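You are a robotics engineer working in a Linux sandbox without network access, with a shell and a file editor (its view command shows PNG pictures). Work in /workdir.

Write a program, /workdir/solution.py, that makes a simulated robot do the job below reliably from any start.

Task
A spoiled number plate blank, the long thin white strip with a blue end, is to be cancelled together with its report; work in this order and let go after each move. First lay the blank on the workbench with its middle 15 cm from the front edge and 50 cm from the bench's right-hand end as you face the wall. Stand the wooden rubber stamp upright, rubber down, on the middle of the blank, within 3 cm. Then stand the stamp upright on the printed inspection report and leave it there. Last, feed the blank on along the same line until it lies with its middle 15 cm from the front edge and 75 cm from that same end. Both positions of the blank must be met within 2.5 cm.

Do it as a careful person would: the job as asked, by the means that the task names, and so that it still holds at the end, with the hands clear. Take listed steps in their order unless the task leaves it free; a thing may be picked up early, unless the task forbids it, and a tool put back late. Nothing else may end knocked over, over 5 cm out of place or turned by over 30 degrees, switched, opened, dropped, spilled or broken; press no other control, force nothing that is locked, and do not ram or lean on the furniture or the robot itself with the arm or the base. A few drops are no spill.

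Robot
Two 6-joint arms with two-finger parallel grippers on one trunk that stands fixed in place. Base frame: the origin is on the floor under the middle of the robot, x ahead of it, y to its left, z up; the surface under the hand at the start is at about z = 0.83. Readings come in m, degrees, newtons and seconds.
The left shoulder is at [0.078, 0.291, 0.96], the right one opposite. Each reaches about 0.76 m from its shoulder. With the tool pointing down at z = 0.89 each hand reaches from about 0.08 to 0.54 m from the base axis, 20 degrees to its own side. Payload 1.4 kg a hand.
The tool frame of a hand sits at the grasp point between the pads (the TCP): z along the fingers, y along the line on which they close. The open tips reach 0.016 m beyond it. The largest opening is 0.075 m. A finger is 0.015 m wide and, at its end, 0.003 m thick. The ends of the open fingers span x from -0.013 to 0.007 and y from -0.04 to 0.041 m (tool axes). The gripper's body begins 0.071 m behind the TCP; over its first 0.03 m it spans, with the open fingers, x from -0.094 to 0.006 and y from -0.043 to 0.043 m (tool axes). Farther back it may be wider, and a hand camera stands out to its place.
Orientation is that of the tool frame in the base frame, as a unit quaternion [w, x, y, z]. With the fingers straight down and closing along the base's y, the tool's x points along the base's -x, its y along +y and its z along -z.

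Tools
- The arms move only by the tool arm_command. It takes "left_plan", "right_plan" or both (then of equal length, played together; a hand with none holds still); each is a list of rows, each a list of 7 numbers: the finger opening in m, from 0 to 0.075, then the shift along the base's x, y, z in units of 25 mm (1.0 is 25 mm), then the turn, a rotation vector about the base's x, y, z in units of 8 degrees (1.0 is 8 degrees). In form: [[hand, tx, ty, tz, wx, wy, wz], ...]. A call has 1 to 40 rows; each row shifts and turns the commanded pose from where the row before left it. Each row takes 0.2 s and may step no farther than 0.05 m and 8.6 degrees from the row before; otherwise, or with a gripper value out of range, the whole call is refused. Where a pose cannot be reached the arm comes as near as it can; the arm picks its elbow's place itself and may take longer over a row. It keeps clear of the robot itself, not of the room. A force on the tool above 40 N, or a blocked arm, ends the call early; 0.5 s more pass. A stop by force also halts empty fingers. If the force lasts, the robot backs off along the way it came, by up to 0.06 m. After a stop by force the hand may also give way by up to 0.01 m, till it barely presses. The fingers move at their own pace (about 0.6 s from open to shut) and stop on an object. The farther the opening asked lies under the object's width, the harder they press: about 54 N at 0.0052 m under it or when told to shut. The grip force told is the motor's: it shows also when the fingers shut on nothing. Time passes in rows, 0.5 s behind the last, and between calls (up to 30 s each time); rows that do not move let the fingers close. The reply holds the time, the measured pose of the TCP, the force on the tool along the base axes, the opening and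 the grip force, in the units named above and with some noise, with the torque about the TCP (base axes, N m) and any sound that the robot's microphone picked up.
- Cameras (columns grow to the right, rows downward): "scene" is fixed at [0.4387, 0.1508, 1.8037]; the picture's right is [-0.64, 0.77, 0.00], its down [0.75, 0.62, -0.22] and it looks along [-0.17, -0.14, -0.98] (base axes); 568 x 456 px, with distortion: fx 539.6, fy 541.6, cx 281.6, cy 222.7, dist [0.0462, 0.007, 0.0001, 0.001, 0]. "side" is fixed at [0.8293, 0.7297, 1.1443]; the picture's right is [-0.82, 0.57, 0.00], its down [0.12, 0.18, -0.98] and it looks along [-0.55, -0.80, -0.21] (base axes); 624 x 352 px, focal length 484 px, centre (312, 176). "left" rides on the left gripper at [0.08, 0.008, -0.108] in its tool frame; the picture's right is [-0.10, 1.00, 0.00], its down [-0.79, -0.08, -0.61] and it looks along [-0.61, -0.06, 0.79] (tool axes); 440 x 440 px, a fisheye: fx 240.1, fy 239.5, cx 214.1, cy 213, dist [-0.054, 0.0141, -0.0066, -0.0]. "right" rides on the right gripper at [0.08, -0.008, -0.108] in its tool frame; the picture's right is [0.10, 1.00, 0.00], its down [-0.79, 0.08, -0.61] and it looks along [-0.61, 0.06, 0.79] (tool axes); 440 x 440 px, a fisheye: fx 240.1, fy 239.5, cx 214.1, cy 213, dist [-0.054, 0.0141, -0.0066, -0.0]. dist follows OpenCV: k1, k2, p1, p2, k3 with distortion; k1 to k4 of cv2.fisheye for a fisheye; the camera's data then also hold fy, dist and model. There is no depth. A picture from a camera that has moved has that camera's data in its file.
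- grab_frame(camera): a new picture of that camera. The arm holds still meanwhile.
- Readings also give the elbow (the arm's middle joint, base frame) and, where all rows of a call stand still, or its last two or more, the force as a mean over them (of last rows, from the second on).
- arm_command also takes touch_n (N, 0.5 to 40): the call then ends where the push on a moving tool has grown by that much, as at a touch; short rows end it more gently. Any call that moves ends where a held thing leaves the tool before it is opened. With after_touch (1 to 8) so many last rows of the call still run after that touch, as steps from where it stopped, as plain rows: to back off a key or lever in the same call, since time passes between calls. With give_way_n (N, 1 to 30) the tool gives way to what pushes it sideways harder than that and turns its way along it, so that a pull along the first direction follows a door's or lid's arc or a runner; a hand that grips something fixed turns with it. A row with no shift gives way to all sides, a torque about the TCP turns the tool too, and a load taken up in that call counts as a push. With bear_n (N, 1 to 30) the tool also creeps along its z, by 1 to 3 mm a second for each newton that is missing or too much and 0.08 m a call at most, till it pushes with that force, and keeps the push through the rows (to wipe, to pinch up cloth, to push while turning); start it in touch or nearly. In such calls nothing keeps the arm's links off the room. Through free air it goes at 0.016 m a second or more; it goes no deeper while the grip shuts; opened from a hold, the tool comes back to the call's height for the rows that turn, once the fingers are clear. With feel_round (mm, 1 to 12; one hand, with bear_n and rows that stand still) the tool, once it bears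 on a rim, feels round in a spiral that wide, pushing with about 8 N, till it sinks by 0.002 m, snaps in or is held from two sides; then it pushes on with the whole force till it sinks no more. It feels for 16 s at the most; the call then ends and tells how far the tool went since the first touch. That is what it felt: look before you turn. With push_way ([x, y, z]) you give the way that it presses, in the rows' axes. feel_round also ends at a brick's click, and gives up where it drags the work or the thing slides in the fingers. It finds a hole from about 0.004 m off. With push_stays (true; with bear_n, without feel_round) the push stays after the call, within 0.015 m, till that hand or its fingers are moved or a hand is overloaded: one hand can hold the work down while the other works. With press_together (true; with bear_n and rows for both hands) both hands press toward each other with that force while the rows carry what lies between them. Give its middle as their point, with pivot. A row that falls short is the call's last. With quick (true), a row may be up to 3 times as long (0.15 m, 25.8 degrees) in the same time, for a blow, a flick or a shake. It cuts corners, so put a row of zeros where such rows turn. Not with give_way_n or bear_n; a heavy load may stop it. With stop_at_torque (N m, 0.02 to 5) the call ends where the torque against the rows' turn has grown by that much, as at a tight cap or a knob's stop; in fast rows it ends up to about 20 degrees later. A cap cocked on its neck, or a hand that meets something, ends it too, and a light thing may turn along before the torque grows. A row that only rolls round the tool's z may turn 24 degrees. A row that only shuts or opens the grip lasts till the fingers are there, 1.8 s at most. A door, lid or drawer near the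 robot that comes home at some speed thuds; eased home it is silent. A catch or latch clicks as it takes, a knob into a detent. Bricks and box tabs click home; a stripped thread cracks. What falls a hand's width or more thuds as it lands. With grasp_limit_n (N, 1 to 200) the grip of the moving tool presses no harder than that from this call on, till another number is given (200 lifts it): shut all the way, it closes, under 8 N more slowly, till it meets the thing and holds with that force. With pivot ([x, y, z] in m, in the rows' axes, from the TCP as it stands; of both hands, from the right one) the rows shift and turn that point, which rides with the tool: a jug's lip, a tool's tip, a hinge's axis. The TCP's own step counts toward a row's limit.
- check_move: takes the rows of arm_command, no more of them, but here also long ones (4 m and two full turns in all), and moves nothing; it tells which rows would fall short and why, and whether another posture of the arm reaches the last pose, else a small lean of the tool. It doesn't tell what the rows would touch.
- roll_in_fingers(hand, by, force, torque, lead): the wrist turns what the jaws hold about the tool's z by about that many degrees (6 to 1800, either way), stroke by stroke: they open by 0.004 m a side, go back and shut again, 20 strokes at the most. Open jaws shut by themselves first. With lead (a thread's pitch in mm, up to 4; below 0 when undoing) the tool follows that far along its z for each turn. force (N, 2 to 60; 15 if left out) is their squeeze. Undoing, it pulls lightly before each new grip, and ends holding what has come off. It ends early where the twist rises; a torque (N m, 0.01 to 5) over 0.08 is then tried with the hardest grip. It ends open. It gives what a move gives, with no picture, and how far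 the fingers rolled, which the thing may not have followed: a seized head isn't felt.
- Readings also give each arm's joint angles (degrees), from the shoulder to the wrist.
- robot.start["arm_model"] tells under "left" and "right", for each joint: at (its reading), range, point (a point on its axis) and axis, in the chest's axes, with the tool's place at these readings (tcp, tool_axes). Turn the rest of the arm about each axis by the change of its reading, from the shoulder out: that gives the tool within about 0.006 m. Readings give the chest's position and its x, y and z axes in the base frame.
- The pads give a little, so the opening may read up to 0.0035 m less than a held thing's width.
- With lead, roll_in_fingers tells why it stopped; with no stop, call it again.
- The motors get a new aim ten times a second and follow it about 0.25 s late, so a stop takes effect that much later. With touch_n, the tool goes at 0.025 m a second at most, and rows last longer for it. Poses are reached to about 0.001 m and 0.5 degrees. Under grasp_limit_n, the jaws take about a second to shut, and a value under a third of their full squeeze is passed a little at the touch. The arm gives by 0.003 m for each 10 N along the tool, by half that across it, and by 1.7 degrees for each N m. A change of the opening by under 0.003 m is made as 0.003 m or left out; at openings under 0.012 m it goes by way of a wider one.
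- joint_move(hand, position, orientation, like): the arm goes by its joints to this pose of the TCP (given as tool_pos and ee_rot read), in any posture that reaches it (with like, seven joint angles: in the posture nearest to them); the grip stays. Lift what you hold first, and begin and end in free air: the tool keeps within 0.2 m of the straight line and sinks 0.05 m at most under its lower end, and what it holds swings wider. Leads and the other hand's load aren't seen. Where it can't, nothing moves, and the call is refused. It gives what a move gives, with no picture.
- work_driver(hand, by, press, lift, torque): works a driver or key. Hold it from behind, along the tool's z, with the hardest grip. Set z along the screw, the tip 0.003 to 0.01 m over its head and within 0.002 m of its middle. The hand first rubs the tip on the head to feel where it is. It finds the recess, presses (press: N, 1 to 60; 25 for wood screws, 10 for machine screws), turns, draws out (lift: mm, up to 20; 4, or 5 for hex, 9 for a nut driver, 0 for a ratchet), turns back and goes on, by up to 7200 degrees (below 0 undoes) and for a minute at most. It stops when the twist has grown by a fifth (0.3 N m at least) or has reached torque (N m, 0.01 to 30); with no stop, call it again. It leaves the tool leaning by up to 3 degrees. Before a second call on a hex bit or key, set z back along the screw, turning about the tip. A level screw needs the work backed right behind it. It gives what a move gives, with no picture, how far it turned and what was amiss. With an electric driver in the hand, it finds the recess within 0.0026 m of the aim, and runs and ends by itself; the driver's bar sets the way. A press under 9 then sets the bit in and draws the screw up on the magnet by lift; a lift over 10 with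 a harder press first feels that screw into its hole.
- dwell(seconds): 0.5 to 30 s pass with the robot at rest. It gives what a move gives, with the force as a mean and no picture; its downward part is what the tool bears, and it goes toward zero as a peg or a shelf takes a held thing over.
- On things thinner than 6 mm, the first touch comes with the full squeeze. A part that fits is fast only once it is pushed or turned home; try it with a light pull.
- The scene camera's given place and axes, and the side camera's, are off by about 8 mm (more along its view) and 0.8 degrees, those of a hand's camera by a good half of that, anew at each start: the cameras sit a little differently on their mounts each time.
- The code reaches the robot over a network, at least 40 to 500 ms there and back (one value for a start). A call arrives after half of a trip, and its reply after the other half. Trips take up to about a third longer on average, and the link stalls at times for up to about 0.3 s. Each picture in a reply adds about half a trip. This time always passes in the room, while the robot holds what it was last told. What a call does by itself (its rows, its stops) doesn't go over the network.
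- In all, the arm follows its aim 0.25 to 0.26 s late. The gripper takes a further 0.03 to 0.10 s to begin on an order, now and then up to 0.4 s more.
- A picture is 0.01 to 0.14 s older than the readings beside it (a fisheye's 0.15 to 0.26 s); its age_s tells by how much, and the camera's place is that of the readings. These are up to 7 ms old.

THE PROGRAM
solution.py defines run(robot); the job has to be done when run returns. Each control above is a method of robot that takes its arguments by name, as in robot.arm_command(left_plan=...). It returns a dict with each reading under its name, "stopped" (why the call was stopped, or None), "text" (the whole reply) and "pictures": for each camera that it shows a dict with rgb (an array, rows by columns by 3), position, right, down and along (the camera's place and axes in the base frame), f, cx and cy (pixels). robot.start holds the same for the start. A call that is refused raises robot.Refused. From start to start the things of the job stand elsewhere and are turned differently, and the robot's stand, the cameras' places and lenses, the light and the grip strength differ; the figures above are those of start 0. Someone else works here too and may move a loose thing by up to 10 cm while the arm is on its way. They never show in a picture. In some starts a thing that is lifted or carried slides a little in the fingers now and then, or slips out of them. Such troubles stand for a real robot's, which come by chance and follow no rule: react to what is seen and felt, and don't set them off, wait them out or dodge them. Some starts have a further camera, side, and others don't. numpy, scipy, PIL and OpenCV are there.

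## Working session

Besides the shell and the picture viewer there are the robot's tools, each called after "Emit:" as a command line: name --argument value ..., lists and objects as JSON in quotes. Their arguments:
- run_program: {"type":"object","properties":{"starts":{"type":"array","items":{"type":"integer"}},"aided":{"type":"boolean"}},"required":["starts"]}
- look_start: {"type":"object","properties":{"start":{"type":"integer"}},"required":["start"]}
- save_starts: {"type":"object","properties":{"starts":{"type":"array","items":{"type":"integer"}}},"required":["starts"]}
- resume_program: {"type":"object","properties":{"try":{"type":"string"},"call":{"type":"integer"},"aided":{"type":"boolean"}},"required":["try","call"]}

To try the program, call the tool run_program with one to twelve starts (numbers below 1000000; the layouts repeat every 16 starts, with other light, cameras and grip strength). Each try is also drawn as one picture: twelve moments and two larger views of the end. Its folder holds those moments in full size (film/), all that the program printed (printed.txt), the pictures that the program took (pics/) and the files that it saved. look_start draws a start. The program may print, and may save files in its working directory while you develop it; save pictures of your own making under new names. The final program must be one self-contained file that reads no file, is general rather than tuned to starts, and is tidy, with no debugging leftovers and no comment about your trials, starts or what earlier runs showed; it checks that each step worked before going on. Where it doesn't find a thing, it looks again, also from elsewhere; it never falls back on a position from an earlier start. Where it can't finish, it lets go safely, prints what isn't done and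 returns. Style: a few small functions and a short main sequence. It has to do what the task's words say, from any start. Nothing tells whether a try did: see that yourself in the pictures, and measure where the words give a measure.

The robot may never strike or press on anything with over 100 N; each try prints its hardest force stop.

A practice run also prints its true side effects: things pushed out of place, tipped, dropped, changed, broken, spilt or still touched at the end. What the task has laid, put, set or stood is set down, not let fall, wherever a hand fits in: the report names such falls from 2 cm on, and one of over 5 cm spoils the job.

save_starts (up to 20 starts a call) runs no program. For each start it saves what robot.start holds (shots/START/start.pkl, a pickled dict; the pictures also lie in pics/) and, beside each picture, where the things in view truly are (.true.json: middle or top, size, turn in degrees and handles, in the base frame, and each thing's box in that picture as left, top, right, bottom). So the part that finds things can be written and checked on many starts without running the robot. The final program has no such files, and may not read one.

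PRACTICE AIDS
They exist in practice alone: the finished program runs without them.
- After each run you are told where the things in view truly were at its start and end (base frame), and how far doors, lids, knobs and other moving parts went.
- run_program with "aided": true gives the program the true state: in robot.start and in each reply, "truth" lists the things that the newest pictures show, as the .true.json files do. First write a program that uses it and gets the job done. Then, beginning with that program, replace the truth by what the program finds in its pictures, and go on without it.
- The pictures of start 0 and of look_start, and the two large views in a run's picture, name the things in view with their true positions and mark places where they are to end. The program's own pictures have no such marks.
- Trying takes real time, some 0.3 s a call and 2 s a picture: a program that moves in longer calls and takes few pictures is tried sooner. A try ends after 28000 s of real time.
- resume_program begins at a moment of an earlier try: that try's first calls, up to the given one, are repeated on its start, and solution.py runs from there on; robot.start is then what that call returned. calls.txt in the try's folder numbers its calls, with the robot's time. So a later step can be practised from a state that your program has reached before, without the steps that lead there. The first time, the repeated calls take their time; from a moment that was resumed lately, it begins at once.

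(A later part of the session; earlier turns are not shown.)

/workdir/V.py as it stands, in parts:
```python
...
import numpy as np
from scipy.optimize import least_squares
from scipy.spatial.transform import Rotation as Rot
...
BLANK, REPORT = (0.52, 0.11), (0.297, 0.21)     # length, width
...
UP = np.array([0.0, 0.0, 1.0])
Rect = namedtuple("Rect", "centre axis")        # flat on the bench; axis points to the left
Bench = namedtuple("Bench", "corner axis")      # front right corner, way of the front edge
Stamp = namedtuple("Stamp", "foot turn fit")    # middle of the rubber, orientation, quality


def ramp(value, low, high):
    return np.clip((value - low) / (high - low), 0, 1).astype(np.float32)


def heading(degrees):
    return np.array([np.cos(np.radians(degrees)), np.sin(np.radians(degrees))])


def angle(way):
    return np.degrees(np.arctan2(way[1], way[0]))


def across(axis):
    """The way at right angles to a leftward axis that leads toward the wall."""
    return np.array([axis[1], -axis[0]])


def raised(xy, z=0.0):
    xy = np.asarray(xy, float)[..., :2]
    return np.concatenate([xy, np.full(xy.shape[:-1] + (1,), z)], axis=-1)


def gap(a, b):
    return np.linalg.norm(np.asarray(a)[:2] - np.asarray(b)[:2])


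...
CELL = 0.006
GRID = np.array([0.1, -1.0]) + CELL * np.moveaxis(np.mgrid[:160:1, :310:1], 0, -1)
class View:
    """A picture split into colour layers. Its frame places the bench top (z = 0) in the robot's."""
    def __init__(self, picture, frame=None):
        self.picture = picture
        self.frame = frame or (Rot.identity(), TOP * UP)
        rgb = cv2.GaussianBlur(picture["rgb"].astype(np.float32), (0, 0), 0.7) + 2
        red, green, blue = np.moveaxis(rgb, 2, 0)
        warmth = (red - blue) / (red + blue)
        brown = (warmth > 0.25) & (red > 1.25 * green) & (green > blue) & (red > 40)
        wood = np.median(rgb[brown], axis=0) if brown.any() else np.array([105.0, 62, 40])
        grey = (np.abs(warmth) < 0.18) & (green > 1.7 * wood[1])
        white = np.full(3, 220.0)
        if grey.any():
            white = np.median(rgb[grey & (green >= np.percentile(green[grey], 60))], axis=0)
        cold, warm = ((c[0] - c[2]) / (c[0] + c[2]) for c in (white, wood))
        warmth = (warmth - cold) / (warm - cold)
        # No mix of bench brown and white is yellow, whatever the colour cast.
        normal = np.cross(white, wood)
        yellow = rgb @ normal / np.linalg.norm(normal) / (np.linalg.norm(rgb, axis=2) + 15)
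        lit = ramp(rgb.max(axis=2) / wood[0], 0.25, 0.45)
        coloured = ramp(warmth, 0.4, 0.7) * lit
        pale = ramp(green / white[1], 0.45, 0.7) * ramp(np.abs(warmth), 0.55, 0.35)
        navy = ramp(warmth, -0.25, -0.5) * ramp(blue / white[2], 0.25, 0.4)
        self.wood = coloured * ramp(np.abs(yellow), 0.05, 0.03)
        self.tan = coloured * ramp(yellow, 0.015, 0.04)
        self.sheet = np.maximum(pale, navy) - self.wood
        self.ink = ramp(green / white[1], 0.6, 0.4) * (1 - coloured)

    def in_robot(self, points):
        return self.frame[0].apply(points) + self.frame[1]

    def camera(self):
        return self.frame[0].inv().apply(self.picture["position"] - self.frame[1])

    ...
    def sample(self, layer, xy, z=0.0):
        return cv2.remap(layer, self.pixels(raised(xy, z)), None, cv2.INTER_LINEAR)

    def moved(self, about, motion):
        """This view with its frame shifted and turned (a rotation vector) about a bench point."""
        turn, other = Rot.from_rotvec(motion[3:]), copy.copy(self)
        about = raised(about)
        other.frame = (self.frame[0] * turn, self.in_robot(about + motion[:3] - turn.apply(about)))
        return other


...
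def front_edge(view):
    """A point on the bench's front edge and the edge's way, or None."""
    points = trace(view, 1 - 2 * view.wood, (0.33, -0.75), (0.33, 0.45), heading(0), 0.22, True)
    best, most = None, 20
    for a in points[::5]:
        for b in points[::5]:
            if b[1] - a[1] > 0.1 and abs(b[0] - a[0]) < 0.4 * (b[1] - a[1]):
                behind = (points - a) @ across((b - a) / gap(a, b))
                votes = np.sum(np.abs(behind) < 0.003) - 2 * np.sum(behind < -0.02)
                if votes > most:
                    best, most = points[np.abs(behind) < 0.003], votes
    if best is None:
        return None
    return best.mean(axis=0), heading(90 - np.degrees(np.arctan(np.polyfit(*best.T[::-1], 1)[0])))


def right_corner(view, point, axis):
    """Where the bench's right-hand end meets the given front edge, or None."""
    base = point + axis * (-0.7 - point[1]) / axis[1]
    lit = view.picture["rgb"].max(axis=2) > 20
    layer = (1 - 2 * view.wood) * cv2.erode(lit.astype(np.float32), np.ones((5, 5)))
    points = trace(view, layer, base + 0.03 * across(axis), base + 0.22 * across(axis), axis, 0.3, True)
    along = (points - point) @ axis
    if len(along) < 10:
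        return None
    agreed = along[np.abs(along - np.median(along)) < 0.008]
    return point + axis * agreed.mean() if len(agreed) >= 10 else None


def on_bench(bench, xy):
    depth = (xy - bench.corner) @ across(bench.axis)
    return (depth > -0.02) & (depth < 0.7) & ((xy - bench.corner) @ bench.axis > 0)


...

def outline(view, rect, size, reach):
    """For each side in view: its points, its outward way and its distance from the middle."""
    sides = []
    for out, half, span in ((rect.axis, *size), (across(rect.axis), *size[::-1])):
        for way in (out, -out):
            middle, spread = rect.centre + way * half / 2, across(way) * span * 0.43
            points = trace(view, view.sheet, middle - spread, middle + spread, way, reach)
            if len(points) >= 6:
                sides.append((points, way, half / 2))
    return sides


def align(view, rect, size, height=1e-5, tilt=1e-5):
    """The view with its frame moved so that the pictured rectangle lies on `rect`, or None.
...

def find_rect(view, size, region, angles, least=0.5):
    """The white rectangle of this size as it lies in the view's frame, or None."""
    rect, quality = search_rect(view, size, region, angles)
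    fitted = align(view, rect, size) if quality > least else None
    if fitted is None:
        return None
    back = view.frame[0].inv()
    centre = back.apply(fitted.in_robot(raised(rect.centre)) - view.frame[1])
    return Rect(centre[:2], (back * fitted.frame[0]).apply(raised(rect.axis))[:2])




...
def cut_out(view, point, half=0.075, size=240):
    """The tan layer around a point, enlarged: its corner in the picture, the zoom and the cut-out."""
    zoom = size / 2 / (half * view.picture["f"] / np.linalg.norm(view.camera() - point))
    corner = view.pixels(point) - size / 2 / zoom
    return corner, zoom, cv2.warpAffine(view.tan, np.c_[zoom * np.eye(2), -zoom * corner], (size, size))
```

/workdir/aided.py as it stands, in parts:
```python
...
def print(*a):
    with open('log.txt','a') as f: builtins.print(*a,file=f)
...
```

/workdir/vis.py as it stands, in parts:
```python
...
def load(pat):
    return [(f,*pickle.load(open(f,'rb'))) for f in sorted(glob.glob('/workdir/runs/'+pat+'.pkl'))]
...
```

```bash
cd /workdir && python3 - <<'E'
import pickle,numpy as np
from scipy.spatial.transform import Rotation as Rot
np.set_printoptions(suppress=True,precision=3,linewidth=200)
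for s in range(0,36):
    d=pickle.load(open(f'shots/{s}/start.pkl','rb'))
    print(s,[(d[h+'_tool_pos'],Rot.from_quat(np.roll(d[h+'_ee_rot'],-1)).as_euler('ZYX',degrees=True).round().tolist(),d[h+'_grip_width']) for h in('left','right')],d['chest position'] if 'chest position' in d else '')
print(d.keys())
E
```

```text
0 [([0.2938, 0.155, 0.9953], [180.0, -0.0, -180.0], 0.0749), ([0.2928, -0.1584, 0.9952], [-180.0, -0.0, 180.0], 0.0749)] [-0.0002, 0.0001, 0.9598]
1 [([0.289, 0.1664, 0.9956], [180.0, -0.0, -180.0], 0.075), ([0.3103, -0.1191, 0.9955], [-180.0, -0.0, 180.0], 0.075)] [-0.0001, -0.0001, 0.9599]
2 [([0.2575, 0.0877, 0.9956], [180.0, -0.0, -179.0], 0.075), ([0.2529, -0.4697, 1.0177], [180.0, -0.0, -179.0], 0.075)] [-0.0001, 0.0002, 0.9599]
3 [([0.2994, 0.1443, 1.0286], [180.0, 0.0, -180.0], 0.075), ([0.2995, -0.1486, 1.0258], [-180.0, 0.0, -180.0], 0.075)] [0.0001, 0.0001, 0.9599]
4 [([0.2627, 0.0952, 1.0287], [180.0, 2.0, -178.0], 0.0749), ([0.3052, -0.1342, 1.0154], [-180.0, 0.0, -180.0], 0.0749)] [-0.0, -0.0, 0.96]
5 [([0.3059, 0.1309, 0.996], [180.0, 0.0, -180.0], 0.0751), ([0.2931, -0.1577, 0.9955], [-180.0, 0.0, 179.0], 0.0751)] [0.0002, -0.0001, 0.96]
6 [([0.3105, 0.1177, 0.9959], [180.0, -0.0, -180.0], 0.075), ([0.298, -0.1543, 0.996], [-180.0, 0.0, -180.0], 0.075)] [0.0, -0.0002, 0.96]
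7 [([0.3122, 0.1189, 0.9958], [180.0, 0.0, 180.0], 0.075), ([0.2845, -0.1718, 0.9951], [-180.0, -0.0, 180.0], 0.075)] [0.0002, -0.0, 0.9601]
8 [([0.2956, 0.1524, 1.0236], [180.0, 0.0, -179.0], 0.0749), ([0.2597, -0.0853, 0.9955], [180.0, 0.0, 180.0], 0.0749)] [-0.0001, -0.0001, 0.9601]
9 [([0.3171, 0.237, 1.0286], [180.0, 0.0, 180.0], 0.0751), ([0.2629, -0.0749, 0.9951], [-180.0, 0.0, -180.0], 0.0751)] [-0.0, -0.0, 0.9601]
10 [([0.3074, 0.1286, 0.996], [180.0, 0.0, -179.0], 0.075), ([0.3018, -0.1511, 0.9993], [180.0, 1.0, 180.0], 0.075)] [-0.0001, 0.0001, 0.9601]
11 [([0.3017, 0.1402, 0.9959], [180.0, 0.0, -180.0], 0.0749), ([0.3083, -0.1281, 0.9963], [180.0, 0.0, 179.0], 0.0749)] [-0.0001, -0.0, 0.9599]
12 [([0.3123, 0.1125, 0.9959], [180.0, -0.0, -180.0], 0.0751), ([0.3073, -0.1261, 0.9954], [-180.0, -0.0, 180.0], 0.0751)] [0.0001, 0.0001, 0.9598]
13 [([0.2952, 0.1527, 0.9955], [180.0, -0.0, -180.0], 0.075), ([0.2659, -0.0653, 0.9954], [-180.0, 0.0, -180.0], 0.075)] [-0.0001, -0.0, 0.9601]
14 [([0.2631, 0.0691, 0.996], [180.0, -0.0, -180.0], 0.0749), ([0.252, -0.4776, 0.9937], [180.0, 0.0, -179.0], 0.0749)] [0.0001, -0.0001, 0.9602]
15 [([0.3125, 0.1131, 0.9962], [180.0, -0.0, -179.0], 0.075), ([0.2554, -0.0988, 1.0273], [-180.0, 0.0, -180.0], 0.075)] [-0.0001, -0.0001, 0.9599]
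16 [([0.29, 0.1634, 0.9951], [180.0, -0.0, -180.0], 0.075), ([0.2585, -0.0858, 0.9956], [180.0, 0.0, 179.0], 0.075)] [-0.0, 0.0002, 0.9598]
17 [([0.3028, 0.138, 0.9955], [180.0, 0.0, -180.0], 0.0749), ([0.2713, -0.4496, 0.9933], [180.0, 0.0, -179.0], 0.0749)] [-0.0002, -0.0, 0.96]
18 [([0.2553, 0.0936, 1.0227], [180.0, -0.0, -179.0], 0.0751), ([0.3096, -0.1207, 0.9956], [-180.0, -0.0, 180.0], 0.0751)] [-0.0001, 0.0002, 0.9599]
19 [([0.3062, 0.1286, 0.9959], [180.0, -0.0, -180.0], 0.075), ([0.3093, -0.1267, 0.9957], [-180.0, 0.0, -180.0], 0.075)] [-0.0001, 0.0003, 0.9599]
20 [([0.2582, 0.1016, 1.0302], [180.0, 2.0, -178.0], 0.075), ([0.2929, -0.1563, 0.9945], [-180.0, -0.0, 180.0], 0.075)] [-0.0001, -0.0001, 0.96]
21 [([0.2964, 0.1563, 0.9956], [-180.0, 0.0, 180.0], 0.0751), ([0.2994, -0.1451, 0.9956], [-180.0, 0.0, 179.0], 0.0751)] [0.0, 0.0001, 0.96]
22 [([0.2578, 0.0907, 0.9944], [180.0, -0.0, 180.0], 0.0751), ([0.2502, -0.4777, 0.9942], [180.0, -0.0, -179.0], 0.0751)] [-0.0001, -0.0001, 0.9599]
23 [([0.308, 0.1304, 0.9958], [180.0, 0.0, 180.0], 0.075), ([0.2932, -0.1566, 1.0255], [-180.0, -0.0, 180.0], 0.075)] [0.0001, -0.0, 0.9601]
24 [([0.2993, 0.1452, 0.9958], [180.0, 0.0, -179.0], 0.075), ([0.2656, -0.0647, 0.9956], [-180.0, 0.0, -180.0], 0.075)] [-0.0002, -0.0002, 0.9601]
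25 [([0.3319, 0.2119, 0.9959], [180.0, 0.0, -180.0], 0.075), ([0.2598, -0.0843, 1.0206], [-180.0, 0.0, -180.0], 0.075)] [0.0, 0.0, 0.96]
26 [([0.3019, 0.1441, 0.9959], [-180.0, 0.0, -180.0], 0.0749), ([0.287, -0.1703, 0.9953], [180.0, -0.0, 180.0], 0.0749)] [-0.0, -0.0001, 0.9599]
27 [([0.2627, 0.0764, 0.9956], [180.0, 0.0, 180.0], 0.0749), ([0.2858, -0.1731, 0.9958], [180.0, 0.0, 179.0], 0.0749)] [-0.0001, -0.0001, 0.9601]
28 [([0.2466, 0.114, 1.0292], [180.0, -0.0, -180.0], 0.0751), ([0.2982, -0.1464, 0.995], [-180.0, -0.0, 180.0], 0.0751)] [0.0001, 0.0, 0.9598]
29 [([0.2454, 0.1216, 1.0328], [180.0, 0.0, 180.0], 0.0752), ([0.2601, -0.0847, 0.9958], [-180.0, 0.0, -180.0], 0.0752)] [0.0001, -0.0001, 0.9601]
30 [([0.2581, 0.0859, 1.0277], [180.0, -0.0, -180.0], 0.075), ([0.2514, -0.4777, 0.9954], [180.0, 0.0, -179.0], 0.075)] [0.0, 0.0, 0.9599]
31 [([0.3112, 0.1171, 0.9961], [180.0, 0.0, -180.0], 0.0749), ([0.2946, -0.1557, 1.024], [-180.0, 0.0, 179.0], 0.0749)] [-0.0002, -0.0001, 0.96]
32 [([0.2588, 0.09, 0.9946], [180.0, 0.0, 179.0], 0.075), ([0.3119, -0.1161, 0.9955], [-180.0, -0.0, 180.0], 0.075)] [0.0, -0.0001, 0.96]
33 [([0.3103, 0.12, 0.9959], [180.0, 0.0, -180.0], 0.0749), ([0.2714, -0.4501, 0.9931], [180.0, 0.0, -179.0], 0.0749)] [0.0, -0.0, 0.96]
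34 [([0.2596, 0.0857, 0.9959], [-180.0, 0.0, -180.0], 0.0749), ([0.289, -0.165, 0.9955], [-180.0, -0.0, 180.0], 0.0749)] [-0.0001, 0.0001, 0.96]
35 [([0.3002, 0.1481, 1.0241], [180.0, 0.0, 180.0], 0.0751), ([0.3069, -0.1289, 0.9954], [-180.0, 0.0, 180.0], 0.0751)] [-0.0001, -0.0001, 0.96]
dict_keys(['stopped', 'text', 'clock', 'left_tool_pos', 'left_ee_rot', 'left_wrist_force', 'left_wrist_torque', 'left_grip_width', 'left_finger_force', 'left_joint angles', 'left_elbow', 'right_tool_pos', 'right_ee_rot', 'right_wrist_force', 'right_wrist_torque', 'right_grip_width', 'right_finger_force', 'right_joint angles', 'right_elbow', 'chest position', 'chest axes', 'pictures', 'arm_model'])
```

```bash
cd /workdir && cat > solution.py <<'E'
def run(robot):
    r=robot.arm_command(right_plan=[[0.075,0.2,-0.5,0.6,0,0,0]]*16)
    print(r['text']); print({k:v for k,v in r.items() if k not in('pictures','text','truth')}.keys(), list(r.get('pictures',{})))
    r=robot.check_move(right_plan=[[0.075,30,0,0,0,0,0]]); print({k:v for k,v in r.items() if k not in('pictures','truth')})
    r=robot.check_move(right_plan=[[0.075,0,0,-4,0,0,0]]); print({k:v for k,v in r.items() if k not in('pictures','truth')})
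    r=robot.arm_command(right_plan=[[0.075,0,0,-1,0,0,0]]*4)
    print(r['text'])
E
```

```text
(no output)
```

Emit:
run_program --starts '[0]' --aided true

```text
start 0: the program ran to its end; ended at 3 s after 4 calls; force stops 0; side effects: none; picture: runs/008_start0/film.png
truly, at the start (base frame, m): plate blank middle [0.378, -0.01, 0.831], turned -90.0 degrees; workbench top top [0.655, 0.1, 0.83], turned -90.0 degrees; rubber stamp middle [0.384, 0.311, 0.869], turned -90.0 degrees; report sheet middle [0.68, -0.12, 0.83], its own corners [[0.572, -0.267, 0.83], [0.782, -0.27, 0.831], [0.788, 0.026, 0.831], [0.578, 0.03, 0.83]], 100% lying open; workbench drawer lock middle [0.332, 0.172, 0.69], turned to 90.0 degrees (shut 0.0, open 90.0); pen middle [0.595, 0.15, 0.834], turned -85.0 degrees; workbench right drawer middle [0.51, -0.125, 0.654], slid to 0.0 (shut 0.0, open 0.44); diagnostic adapter middle [0.69, 0.17, 0.855], turned -82.0 degrees; car key middle [0.646, -0.333, 0.837], turned -10.0 degrees; computer power key middle [0.642, -0.445, 0.989], slid to -0.0 (shut 0.0, open 0.004)
truly, at the end (base frame, m): plate blank middle [0.378, -0.01, 0.831], turned -90.0 degrees; workbench top top [0.655, 0.1, 0.83], turned -90.0 degrees; rubber stamp middle [0.384, 0.311, 0.869], turned -90.0 degrees; report sheet middle [0.68, -0.12, 0.83], its own corners [[0.572, -0.267, 0.83], [0.782, -0.27, 0.831], [0.788, 0.026, 0.831], [0.578, 0.03, 0.83]], 100% lying open; workbench drawer lock middle [0.332, 0.172, 0.69], turned to 90.0 degrees (shut 0.0, open 90.0); pen middle [0.595, 0.15, 0.834], turned -85.0 degrees; workbench right drawer middle [0.51, -0.125, 0.654], slid to 0.0 (shut 0.0, open 0.44); car key middle [0.646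, -0.333, 0.837], turned -10.0 degrees; diagnostic adapter middle [0.69, 0.17, 0.855], turned -82.0 degrees; computer power key middle [0.642, -0.445, 0.989], slid to -0.0 (shut 0.0, open 0.004)
truly, parts that move: workbench drawer lock turns from 0 (shut) to 90 (open) degrees: 90 at the start, 90 to 90 on the way, 90 at the end; workbench right drawer slides from 0 (shut) to 440 (open) mm: 0 at the start, 0 to 0 on the way, 0 at the end; computer power key slides from 0 (shut) to 4 (open) mm: -0 at the start, -0 to -0 on the way, -0 at the end
-0.01]
left_grip_width: 0.0749
left_finger_force: 0.0
left_joint angles: [27.5, 9.3, 0.0, 91.1, 79.8, 89.8, 27.4]
left_elbow: [0.1161, 0.271, 1.221]
right_tool_pos: [0.3046, -0.1894, 1.0315]
right_ee_rot: [0.003, 0.001, 1.0, 0.004]
right_wrist_force: [-4.7, -1.1, -4.1]
right_wrist_torque: [0.0, -0.06, -0.01]
right_grip_width: 0.0749
right_finger_force: 0.0
right_joint angles: [20.8, 8.7, 0.0, 83.4, 87.4, 89.6, 20.8]
right_elbow: [0.1159, -0.2791, 1.2209]
right hand out of reach, approached as far as the arm can: row 3 (row 3: joint 4 at its end (1 is at the shoulder); short by 0.012 m and 0.0 degrees)
right joints allow a turn about the tool's z of: [100.0, -150.0]
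chest position: [-0.0002, 0.0001, 0.9598]
chest axes: [[1.0, 0.0, 0.0], [0.0, 1.0, 0.0], [0.0, 0.0, 1.0]]
dict_keys(['stopped', 'clock', 'left_tool_pos', 'left_ee_rot', 'left_wrist_force', 'left_wrist_torque', 'left_grip_width', 'left_finger_force', 'left_joint angles', 'left_elbow', 'right_tool_pos', 'right_ee_rot', 'right_wrist_force', 'right_wrist_torque', 'right_grip_width', 'right_finger_force', 'right_joint angles', 'right_elbow', 'right hand out of reach, approached as far as the arm can', "right joints allow a turn about the tool's z of", 'chest position', 'chest axes']) []
{'stopped': None, 'text': 'right hand would fall short: row 1 (row 1: joint 4 at its end (1 is at the shoulder); short by 0.736 m and 0.0 degrees; no clear posture reaches the last pose from here)', 'right hand would fall short': 'row 1 (row 1: joint 4 at its end (1 is at the shoulder); short by 0.736 m and 0.0 degrees; no clear posture reaches the last pose from here)'}
{'stopped': None, 'text': 'every row is in reach', 'every row is in reach': ''}
clock: 2.7
left_tool_pos: [0.2937, 0.1551, 0.9953]
left_ee_rot: [-0.003, 0.001, 1.0, -0.001]
left_wrist_force: [-0.3, 0.0, 0.7]
left_wrist_torque: [-0.03, -0.01, 0.0]
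left_grip_width: 0.0749
left_finger_force: 0.0
left_joint angles: [27.4, 9.3, 0.0, 91.1, 79.8, 89.8, 27.4]
left_elbow: [0.1161, 0.271, 1.221]
right_tool_pos: [0.3076, -0.1877, 0.935]
right_ee_rot: [0.008, 0.0, 1.0, 0.006]
right_wrist_force: [0.7, 0.5, 2.4]
right_wrist_torque: [0.0, 0.07, 0.02]
right_grip_width: 0.0749
right_finger_force: 0.1
right_joint angles: [20.9, 8.6, 0.0, 105.5, 64.8, 89.6, 20.9]
right_elbow: [0.1159, -0.2791, 1.2209]
right joints allow a turn about the tool's z of: [100.0, -150.0]
chest position: [-0.0002, 0.0001, 0.9598]
chest axes: [[1.0, 0.0, 0.0], [0.0, 1.0, 0.0], [0.0, 0.0, 1.0]]
```

```bash
cd /workdir && python3 - <<'E'
s=open('part_head.py').read()
s=s.replace("from scipy.optimize import least_squares","from scipy.optimize import least_squares, minimize")
s=s.replace('''Bench = namedtuple("Bench", "corner axis")      # front right corner, way of the front edge
Stamp = namedtuple("Stamp", "foot turn fit")    # middle of the rubber, orientation, quality
''','''Edge = namedtuple("Edge", "point axis")         # the bench's front edge
Pose = namedtuple("Pose", "place turn")
''')
open('part_head.py','w').write(s)
s=open('part_vision.py').read()
s=s.replace("        self.ink = ramp(green / white[1], 0.6, 0.4) * (1 - coloured)\n","")
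s=s.replace('''    """A point on the bench's front edge and the edge's way, or None."""''','''    """The bench's front edge, or None."""''')
s=s.replace('''    return best.mean(axis=0), heading(90 - np.degrees(np.arctan(np.polyfit(*best.T[::-1], 1)[0])))''','''    slope = np.polyfit(best[:, 1], best[:, 0], 1)[0]
    return Edge(best.mean(axis=0), heading(angle((slope, 1))))''')
s=s.replace('''def right_corner(view, point, axis):
    """Where the bench's right-hand end meets the given front edge, or None."""
''','''def right_corner(view, edge):
    """Where the bench's right-hand end meets the front edge, or None."""
    point, axis = edge
''')
a=s.index('def on_bench');b=s.index('def outline')
s=s[:a]+'''def on_bench(edge, xy):
    depth = (xy - edge.point) @ across(edge.axis)
    return (depth > -0.03) & (depth < 0.7)


def search_rect(view, size, edge, angles):
    """The place where a white rectangle with bare wood around it fits best, and how well."""
    top = view.sample(view.sheet, GRID) * on_bench(edge, GRID)
    local = CELL * np.moveaxis(np.mgrid[-50:51, -50:51], 0, -1)
    best, quality = None, -1
    for axis in map(heading, angles):
        outside = np.maximum(np.abs(local @ axis) - size[0] / 2, np.abs(local @ across(axis)) - size[1] / 2)
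        inner, rim = outside < 0, (outside > 0.004) & (outside < 0.025)
        kernel = (inner / inner.sum() - rim / rim.sum()) / 2
        scores = cv2.filter2D(top, -1, kernel, borderType=cv2.BORDER_CONSTANT)
        if scores.max() > quality:
            best, quality = Rect(GRID.reshape(-1, 2)[scores.argmax()], axis), scores.max()
    return best, quality


'''+s[b:]
a=s.index('def find_rect')
s=s[:a]+'''def find_rect(view, size, edge):
    """The white rectangle of this size as it lies in the view's frame, or None."""
    rect, quality = search_rect(view, size, edge, range(0, 180, 3))
    fitted = align(view, rect, size) if quality > 0.45 else None
    if fitted is None:
        return None
    back = view.frame[0].inv()
    centre = back.apply(fitted.in_robot(raised(rect.centre)) - view.frame[1])
    return Rect(centre[:2], (back * fitted.frame[0]).apply(raised(rect.axis))[:2])


def register(view, rect, size, edge):
    """A hand camera's view, moved into the frame in which `rect` was measured, or None."""
    seen, quality = search_rect(view, size, edge, angle(rect.axis) + np.arange(-10, 11, 2))
    if quality < 0.3 or gap(seen.centre, rect.centre) > 0.06:
        return None
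    turn = np.radians(angle(seen.axis) - angle(rect.axis))
    view = view.moved(rect.centre, np.r_[seen.centre - rect.centre, 0, 0, 0, turn])
    return align(view, rect, size, height=0.015, tilt=0.03)
'''
open('part_vision.py','w').write(s)
E
cat > part_stamp.py <<'E'


# ---------------------------------------------------------------- the stamp in pictures

KNOB = 0.062                                    # height of the knob's widest part
PROFILE = [(0.0165, 0.007), (0.041, 0.007), (0.056, 0.0135), (0.060, 0.0143), (0.065, 0.0143),
           (0.072, 0.012), (0.078, 0.0)]        # height and radius of the handle
RINGS = np.array([raised(r * heading(np.arange(0, 360, 30)).T, z) for z, r in PROFILE])
BLOCK = np.array([(x, y, z) for z in (0.005, 0.0165) for x in (-0.0305, 0.0305) for y in (-0.0155, 0.0155)])
LABEL = np.array([(x, 0.0155, z) for z in (0.003, 0.016) for x in (-0.026, 0.026)])
RED_BAND = 4
# The ways it can rest: the height of its rubber's middle, and its tilt.
UPRIGHT = [(0.0, Rot.identity())]
FALLEN = [(0.016, Rot.from_euler("x", 90, degrees=True)), (0.016, Rot.from_euler("x", -90, degrees=True)),
          (0.031, Rot.from_euler("y", 107, degrees=True))]


def cut_out(view, point, half=0.08, size=200):
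    """The tan layer around a point, enlarged: its corner in the picture, the zoom and the cut-out."""
    zoom = size / 2 / (half * view.picture["f"] / np.linalg.norm(view.camera() - point))
    corner = view.pixels(point) - size / 2 / zoom
    return corner, zoom, cv2.warpAffine(view.tan, np.c_[zoom * np.eye(2), -zoom * corner], (size, size))


def overlap(view, window, stamp):
    """How well the bare wood of a stamp in this pose matches the tan of the picture, from 0 to 1."""
    corner, zoom, tan = window
    eye = stamp.turn.inv().apply(view.camera() - stamp.place)
    parts = [(BLOCK, 1)] + [(LABEL, 0)] * int(eye[1] > LABEL[0, 1])
    parts += [(RINGS[i:i + 2].reshape(-1, 3), int(i != RED_BAND)) for i in range(len(RINGS) - 1)]
    pixels = (view.pixels(stamp.place + stamp.turn.apply(np.vstack([p for p, _ in parts]))) - corner) * zoom
    drawn = np.zeros(tan.shape, np.uint8)
    for (_, bare), points in zip(parts, np.split(pixels, np.cumsum([len(p) for p, _ in parts]))):
        cv2.fillConvexPoly(drawn, cv2.convexHull(np.int32(points * 16)), bare, shift=4)
    shared = tan[drawn > 0].sum()
    return shared / (tan.sum() + np.count_nonzero(drawn) - shared + 1)


def fit_stamp(view, middle, rest, slack):
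    """The best pose near `middle` for one way of resting, and its overlap."""
    window, (height, tilt) = cut_out(view, middle), rest

    def pose(x):
        turn = Rot.from_rotvec(0.4 * x[3] * UP) * tilt
        place = middle + 0.01 * x[:3] - turn.apply(0.03 * UP)
        return Pose(raised(place, height + slack * x[2]), turn)

    def improve(x, spread):
        simplex = x + spread * np.vstack([np.zeros(4), np.eye(4)])
        return minimize(lambda x: 0.005 * x[2] ** 2 - overlap(view, window, pose(x)), x, method="Nelder-Mead",
                        options=dict(initial_simplex=simplex, xatol=0.05, fatol=0.003))

    best = min((improve(np.r_[0, 0, 0, yaw / 0.4], 1) for yaw in np.arange(4) * np.pi / 2), key=lambda r: r.fun)
    best = improve(improve(best.x, 0.6).x, 0.3)
    return pose(best.x), -best.fun


def tan_spots(view, edge):
    """Points over the bench where the picture shows a tan patch of about the stamp's size."""
    patches = cv2.dilate(np.uint8(view.tan > 0.5), np.ones((5, 5)))
    _, _, stats, centres = cv2.connectedComponentsWithStats(patches)
    spots = raised(GRID[on_bench(edge, GRID)], 0.03)
    pixels = view.pixels(spots)
    for area, centre in zip(stats[1:, cv2.CC_STAT_AREA], centres[1:]):
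        if area > 120:
            misses = np.linalg.norm(pixels - centre, axis=1)
            spot = spots[misses.argmin()]
            scale = view.picture["f"] / np.linalg.norm(view.camera() - spot)
            if misses.min() < CELL * scale and 0.0008 < area / scale ** 2 < 0.008:
                yield spot


def find_stamp(view, edge, rests=UPRIGHT + FALLEN, slack=0.0):
    """The pose of the stamp's rubber, or None. `slack` is how unsure the bench's height is."""
    fits = [fit_stamp(view, spot, rest, slack) for spot in tan_spots(view, edge) for rest in rests]
    stamp, quality = max(fits, key=lambda fit: fit[1], default=(None, 0))
    return stamp if quality > 0.55 else None
E
cat part_head.py part_vision.py part_stamp.py > V.py
cat > /tmp/e.py <<'E'
import sys,json,pickle,glob,time; sys.path.insert(0,'/workdir')
from vis import load
from V import *
np.set_printoptions(suppress=True,precision=3,linewidth=200)
def one(name,p,T):
    t=time.time(); v=View(p); e=front_edge(v)
    if e is None: print(name,'NO EDGE'); return
    b=find_rect(v,BLANK,e); q=search_rect(v,BLANK,e,range(0,180,3))[1]
    if b: v=align(v,b,BLANK,0.015); e=front_edge(v); b=find_rect(v,BLANK,e)
    off=b.centre-T['plate blank']['centre'][:2] if b else np.zeros(2)
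    r=find_rect(v,REPORT,e); qr=search_rect(v,REPORT,e,range(0,180,3))[1]
    sp=list(tan_spots(v,e)); F=[[fit_stamp(v,s,rest,0) for rest in UPRIGHT+FALLEN] for s in sp]
    print(name,'blank',(off*1000).round(),round(float(q),2),'rep',None if r is None else ((r.centre-off-T['report sheet']['centre'][:2])*1000).round(),round(float(qr),2),'stamp',[(((f[0][0].place[:2]-off-T['rubber stamp']['centre'][:2])*1000).round().tolist(),[round(float(x[1]),2) for x in f]) for f in F],round(time.time()-t,1))
if sys.argv[1]=='a':
  for s in range(36):
    d=pickle.load(open(f'shots/{s}/start.pkl','rb')); T={}
    for f in glob.glob(f'shots/{s}/pics/*.true.json'):
        j=json.load(open(f)); j=j if isinstance(j,list) else j.get('things',j)
        for t in j: T[t['name']]=t
    one(s,d['pictures']['scene'],T)
else:
  for f,p,T,g in load('00*/p*scene_[pe]*'): one(f[14:],p,T)
E
nproc; python3 /tmp/e.py a > /tmp/ea.txt & python3 /tmp/e.py b > /tmp/eb.txt; wait; cat /tmp/ea.txt /tmp/eb.txt
```

```text
2
0 blank [19. -5.] 0.66 rep [-2.  2.] 0.78 stamp [([-0.0, -3.0], [0.78, 0.49, 0.51, 0.65])] 1.3
1 blank [ -9. -14.] 0.95 rep [-1. -2.] 0.97 stamp [([4.0, -2.0], [0.71, 0.45, 0.45, 0.6]), ([242.0, -33.0], [0.17, 0.19, 0.15, 0.19])] 1.6
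2 blank [4. 4.] 0.9 rep [-1. -2.] 0.99 stamp [([2.0, -2.0], [0.78, 0.5, 0.5, 0.64])] 1.2
3 blank [-10.   6.] 0.96 rep [-0. -1.] 0.96 stamp [([2.0, -1.0], [0.8, 0.49, 0.52, 0.67])] 1.2
4 blank [-0. -2.] 0.71 rep [-0.  2.] 0.98 stamp [([-2.0, -0.0], [0.78, 0.46, 0.51, 0.61])] 1.2
5 blank [  2. -10.] 0.94 rep [0. 4.] 0.99 stamp [([-4.0, -1.0], [0.79, 0.52, 0.55, 0.68])] 1.3
6 blank [10.  7.] 0.85 rep [ 1. -1.] 0.98 stamp [([2.0, 0.0], [0.81, 0.44, 0.55, 0.55])] 1.2
7 blank [-19.   7.] 0.76 rep [-1. -0.] 0.92 stamp [([2.0, -1.0], [0.75, 0.51, 0.53, 0.64])] 1.3
8 blank [11. -3.] 0.87 rep [2. 3.] 0.99 stamp [([-5.0, -0.0], [0.79, 0.47, 0.48, 0.62]), ([235.0, -26.0], [0.19, 0.22, 0.16, 0.21])] 1.6
9 blank [-9.  1.] 0.94 rep [-0. -0.] 0.94 stamp [([0.0, -3.0], [0.75, 0.43, 0.49, 0.64]), ([100.0, -44.0], [0.19, 0.2, 0.17, 0.22])] 1.6
10 blank [ 0. -1.] 0.5 rep [-1.  9.] 0.84 stamp [([-8.0, 4.0], [0.76, 0.48, 0.47, 0.61])] 1.3
11 blank [28. -4.] 0.69 rep [-0.  0.] 0.99 stamp [([-2.0, 0.0], [0.72, 0.53, 0.53, 0.65])] 1.3
12 blank [  9. -15.] 0.89 rep [-0.  1.] 0.79 stamp [([-2.0, -1.0], [0.79, 0.5, 0.51, 0.65])] 1.2
13 blank [ 6. 12.] 0.78 rep [-1. -2.] 0.98 stamp [([1.0, -3.0], [0.79, 0.45, 0.5, 0.6])] 1.3
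14 blank [-2. -4.] 0.91 rep [-0. -2.] 0.98 stamp [([3.0, -2.0], [0.78, 0.49, 0.5, 0.65])] 1.2
15 blank [ 14. -17.] 0.9 rep [-1. -1.] 0.99 stamp [([1.0, -2.0], [0.81, 0.47, 0.51, 0.66]), ([123.0, 40.0], [0.22, 0.33, 0.21, 0.23])] 1.6
16 blank [ 3. 12.] 0.77 rep [-0. -1.] 0.89 stamp [([0.0, -1.0], [0.78, 0.5, 0.53, 0.67])] 1.2
17 blank [-8. -0.] 0.95 rep [0. 2.] 0.99 stamp [([-6.0, -1.0], [0.74, 0.46, 0.5, 0.7]), ([242.0, -19.0], [0.19, 0.19, 0.18, 0.19])] 1.6
18 blank [ 7. -7.] 0.83 rep [0. 2.] 0.73 stamp [([-2.0, -1.0], [0.79, 0.49, 0.5, 0.63])] 1.2
19 blank [ -3. -13.] 0.87 rep [0. 0.] 0.99 stamp [([206.0, 119.0], [0.1, 0.12, 0.11, 0.12]), ([-1.0, -1.0], [0.73, 0.44, 0.44, 0.62])] 1.6
20 blank [11. -4.] 0.73 rep [-1.  1.] 0.99 stamp [([-1.0, -1.0], [0.79, 0.46, 0.52, 0.61])] 1.3
21 blank [ 2. -6.] 0.98 rep [-1.  0.] 0.79 stamp [([0.0, -2.0], [0.79, 0.49, 0.49, 0.61])] 1.3
22 blank [-12. -21.] 0.94 rep [1. 0.] 0.97 stamp [([167.0, 70.0], [0.12, 0.14, 0.13, 0.13]), ([-2.0, -0.0], [0.74, 0.45, 0.48, 0.65])] 1.6
23 blank [-10.  -8.] 0.69 rep [-1.  1.] 0.99 stamp [([-1.0, -1.0], [0.8, 0.51, 0.52, 0.65])] 1.2
24 blank [-13.   1.] 0.9 rep [-4. -3.] 0.95 stamp [([3.0, -4.0], [0.79, 0.48, 0.48, 0.64])] 1.2
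25 blank [-6.  4.] 0.76 rep [-0.  1.] 0.86 stamp [([-1.0, -1.0], [0.8, 0.48, 0.48, 0.66]), ([94.0, -36.0], [0.22, 0.25, 0.19, 0.24])] 1.5
26 blank [5. 5.] 0.49 rep [2. 0.] 0.96 stamp [([2.0, 1.0], [0.77, 0.48, 0.52, 0.63])] 1.1
27 blank [-29.   2.] 0.83 rep [-1.  1.] 0.98 stamp [([73.0, 53.0], [0.19, 0.19, 0.17, 0.2]), ([-3.0, -2.0], [0.73, 0.45, 0.47, 0.6])] 1.5
28 blank [-13.  -7.] 0.89 rep [0. 2.] 0.96 stamp [([-4.0, -0.0], [0.78, 0.46, 0.46, 0.64]), ([209.0, 132.0], [0.16, 0.17, 0.16, 0.17])] 1.5
29 blank [ 7. 13.] 0.91 rep [0. 3.] 0.94 stamp [([-3.0, -0.0], [0.8, 0.51, 0.49, 0.65]), ([181.0, 185.0], [0.17, 0.18, 0.17, 0.21])] 1.5
30 blank [15. 16.] 0.85 rep [ 2. -0.] 0.98 stamp [([-1.0, 1.0], [0.74, 0.48, 0.52, 0.61]), ([285.0, 70.0], [0.17, 0.25, 0.17, 0.2])] 1.5
31 blank [-15.  -9.] 0.89 rep [-1. -1.] 0.99 stamp [([1.0, -5.0], [0.75, 0.48, 0.51, 0.6]), ([136.0, 35.0], [0.2, 0.22, 0.18, 0.22])] 1.5
32 blank [ 1. -0.] 0.84 rep [-1. -1.] 0.9 stamp [([1.0, -0.0], [0.68, 0.43, 0.42, 0.5])] 1.2
33 blank [3. 4.] 0.92 rep [-0. -1.] 0.97 stamp [([253.0, -14.0], [0.16, 0.23, 0.15, 0.19]), ([3.0, -0.0], [0.77, 0.49, 0.52, 0.6])] 1.5
34 blank [-22. -16.] 0.78 rep [-1. -0.] 0.91 stamp [([1.0, -2.0], [0.77, 0.5, 0.51, 0.65]), ([206.0, 45.0], [0.18, 0.21, 0.16, 0.21])] 1.5
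35 blank [-1. 14.] 0.94 rep [-0. -3.] 0.98 stamp [([4.0, -2.0], [0.79, 0.49, 0.48, 0.65]), ([218.0, 122.0], [0.19, 0.21, 0.18, 0.23])] 1.5
004_start6/p04_scene_park.pkl blank [10.  8.] 0.93 rep [ 1. -2.] 0.98 stamp [([3.0, 0.0], [0.81, 0.43, 0.56, 0.55])] 1.2
004_start6/p17_scene_placed.pkl blank [10.  8.] 0.77 rep [ 2. -1.] 0.99 stamp [([-0.0, 0.0], [0.53, 0.4, 0.46, 0.45])] 1.2
004_start6/p23_scene_placed.pkl blank [10.  9.] 0.77 rep [ 2. -2.] 0.99 stamp [([-1.0, -2.0], [0.42, 0.37, 0.37, 0.43])] 1.2
004_start6/p30_scene_placed.pkl blank [10.  9.] 0.79 rep [ 2. -2.] 0.99 stamp [([5.0, -28.0], [0.48, 0.39, 0.42, 0.47])] 1.2
004_start6/p38_scene_placed.pkl blank [10.  7.] 0.78 rep [-1.  0.] 0.86 stamp [([-3.0, 1.0], [0.78, 0.46, 0.67, 0.52])] 1.2
005_start0/p04_scene_park.pkl blank [19. -4.] 0.94 rep [ 1. -1.] 0.79 stamp [([-0.0, -1.0], [0.79, 0.49, 0.53, 0.64])] 1.2
005_start0/p27_scene_end.pkl blank [18. -4.] 0.94 rep [ 0. -1.] 0.76 stamp [([-1.0, 0.0], [0.8, 0.42, 0.6, 0.54])] 1.2
005_start1/p04_scene_park.pkl blank [ -9. -14.] 0.93 rep [-1. -2.] 0.98 stamp [([4.0, -2.0], [0.7, 0.46, 0.44, 0.59]), ([255.0, -14.0], [0.17, 0.19, 0.14, 0.18]), ([-227.0, -960.0], [0.1, 0.1, 0.11, 0.12])] 1.8
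005_start1/p27_scene_end.pkl blank [ -8. -13.] 0.91 rep [-2. -2.] 0.95 stamp [([86.0, 467.0], [0.17, 0.19, 0.15, 0.19]), ([-2.0, -1.0], [0.71, 0.45, 0.45, 0.55]), ([-389.0, -464.0], [0.11, 0.14, 0.11, 0.14])] 1.9
005_start2/p04_scene_park.pkl blank [4. 4.] 0.97 rep [-0. -2.] 0.99 stamp [([2.0, -1.0], [0.79, 0.49, 0.5, 0.65])] 1.2
005_start2/p27_scene_end.pkl blank [4. 4.] 0.94 rep [-1. -2.] 0.96 stamp [([-1.0, -2.0], [0.77, 0.45, 0.49, 0.54])] 1.2
005_start3/p04_scene_park.pkl blank [-10.   6.] 0.95 rep [-0. -1.] 0.96 stamp [([1.0, -1.0], [0.81, 0.5, 0.53, 0.67])] 1.2
005_start3/p24_scene_end.pkl blank [-10.   7.] 0.96 rep [-1. -1.] 0.94 stamp [([-1.0, 1.0], [0.8, 0.44, 0.51, 0.55])] 1.2
005_start4/p04_scene_park.pkl blank [-0. -3.] 0.95 rep [-0.  2.] 0.99 stamp [([-2.0, 0.0], [0.79, 0.47, 0.51, 0.63])] 1.2
005_start4/p30_scene_end.pkl blank [ 0. -3.] 0.98 rep [1. 1.] 0.96 stamp [([-0.0, 3.0], [0.78, 0.4, 0.58, 0.52])] 1.2
005_start5/p04_scene_park.pkl blank [  2. -10.] 0.92 rep [1. 4.] 0.99 stamp [([-4.0, -1.0], [0.78, 0.52, 0.54, 0.66])] 1.2
005_start5/p30_scene_end.pkl blank [ 1. -9.] 0.9 rep [2. 3.] 0.96 stamp [([2.0, 5.0], [0.75, 0.43, 0.58, 0.53])] 1.2
005_start7/p04_scene_park.pkl blank [-19.   8.] 0.8 rep [-0. -0.] 0.92 stamp [([2.0, -1.0], [0.74, 0.51, 0.52, 0.64])] 1.2
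005_start7/p27_scene_end.pkl blank [-18.   8.] 0.9 rep [-1. -1.] 0.89 stamp [([0.0, 0.0], [0.77, 0.42, 0.53, 0.55])] 1.2
005_start8/p04_scene_park.pkl blank [11. -3.] 0.95 rep [3. 3.] 0.99 stamp [([-5.0, 0.0], [0.76, 0.46, 0.46, 0.6]), ([235.0, -31.0], [0.18, 0.21, 0.17, 0.2])] 1.5
005_start8/p30_scene_end.pkl blank [11. -2.] 0.99 rep [3. 3.] 0.96 stamp [([67.0, 471.0], [0.18, 0.21, 0.16, 0.2]), ([2.0, 2.0], [0.73, 0.47, 0.49, 0.6])] 1.5
006_start10/p15_scene_placed.pkl blank [1. 3.] 0.9 rep [-2.  6.] 0.84 stamp [([1.0, 1.0], [0.72, 0.54, 0.52, 0.63])] 1.2
006_start10/p22_scene_placed.pkl blank [2. 3.] 0.93 rep [-2.  6.] 0.79 stamp [([-3.0, 6.0], [0.75, 0.44, 0.46, 0.53])] 1.2
006_start11/p18_scene_placed.pkl blank [27. -3.] 0.9 rep [-0. -1.] 0.99 stamp [([1.0, 0.0], [0.66, 0.46, 0.47, 0.61])] 1.2
006_start11/p25_scene_placed.pkl blank [27. -3.] 0.92 rep [-0. -0.] 0.96 stamp [([1.0, 2.0], [0.7, 0.45, 0.47, 0.57])] 1.2
006_start12/p15_scene_placed.pkl blank [  9. -15.] 0.91 rep [-1.  1.] 0.79 stamp [([1.0, 1.0], [0.81, 0.48, 0.52, 0.61])] 1.2
006_start12/p22_scene_placed.pkl blank [  9. -15.] 0.94 rep [-1.  1.] 0.77 stamp [([-2.0, 2.0], [0.84, 0.44, 0.53, 0.55])] 1.2
006_start13/p15_scene_placed.pkl blank [ 4. 12.] 0.82 rep [-1. -1.] 0.98 stamp [([0.0, 2.0], [0.74, 0.43, 0.48, 0.56])] 1.1
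006_start13/p22_scene_placed.pkl blank [ 4. 12.] 0.85 rep [-1. -1.] 0.95 stamp [([-3.0, -0.0], [0.78, 0.4, 0.58, 0.52])] 1.2
006_start14/p15_scene_placed.pkl blank [-3. -4.] 0.92 rep [ 0. -2.] 0.98 stamp [([2.0, 1.0], [0.72, 0.5, 0.48, 0.62])] 1.1
006_start14/p22_scene_placed.pkl blank [-3. -5.] 0.94 rep [-0. -2.] 0.96 stamp [([-0.0, -2.0], [0.74, 0.45, 0.48, 0.56])] 1.1
006_start15/p21_scene_placed.pkl blank [ 13. -18.] 0.89 rep [ 0. -1.] 0.98 stamp [([1.0, 3.0], [0.71, 0.44, 0.51, 0.58]), ([263.0, 532.0], [0.21, 0.32, 0.21, 0.22])] 1.5
006_start15/p28_scene_placed.pkl blank [ 13. -18.] 0.91 rep [ 0. -1.] 0.96 stamp [([-0.0, 1.0], [0.71, 0.45, 0.53, 0.55]), ([50.0, 468.0], [0.21, 0.32, 0.21, 0.22])] 1.5
```

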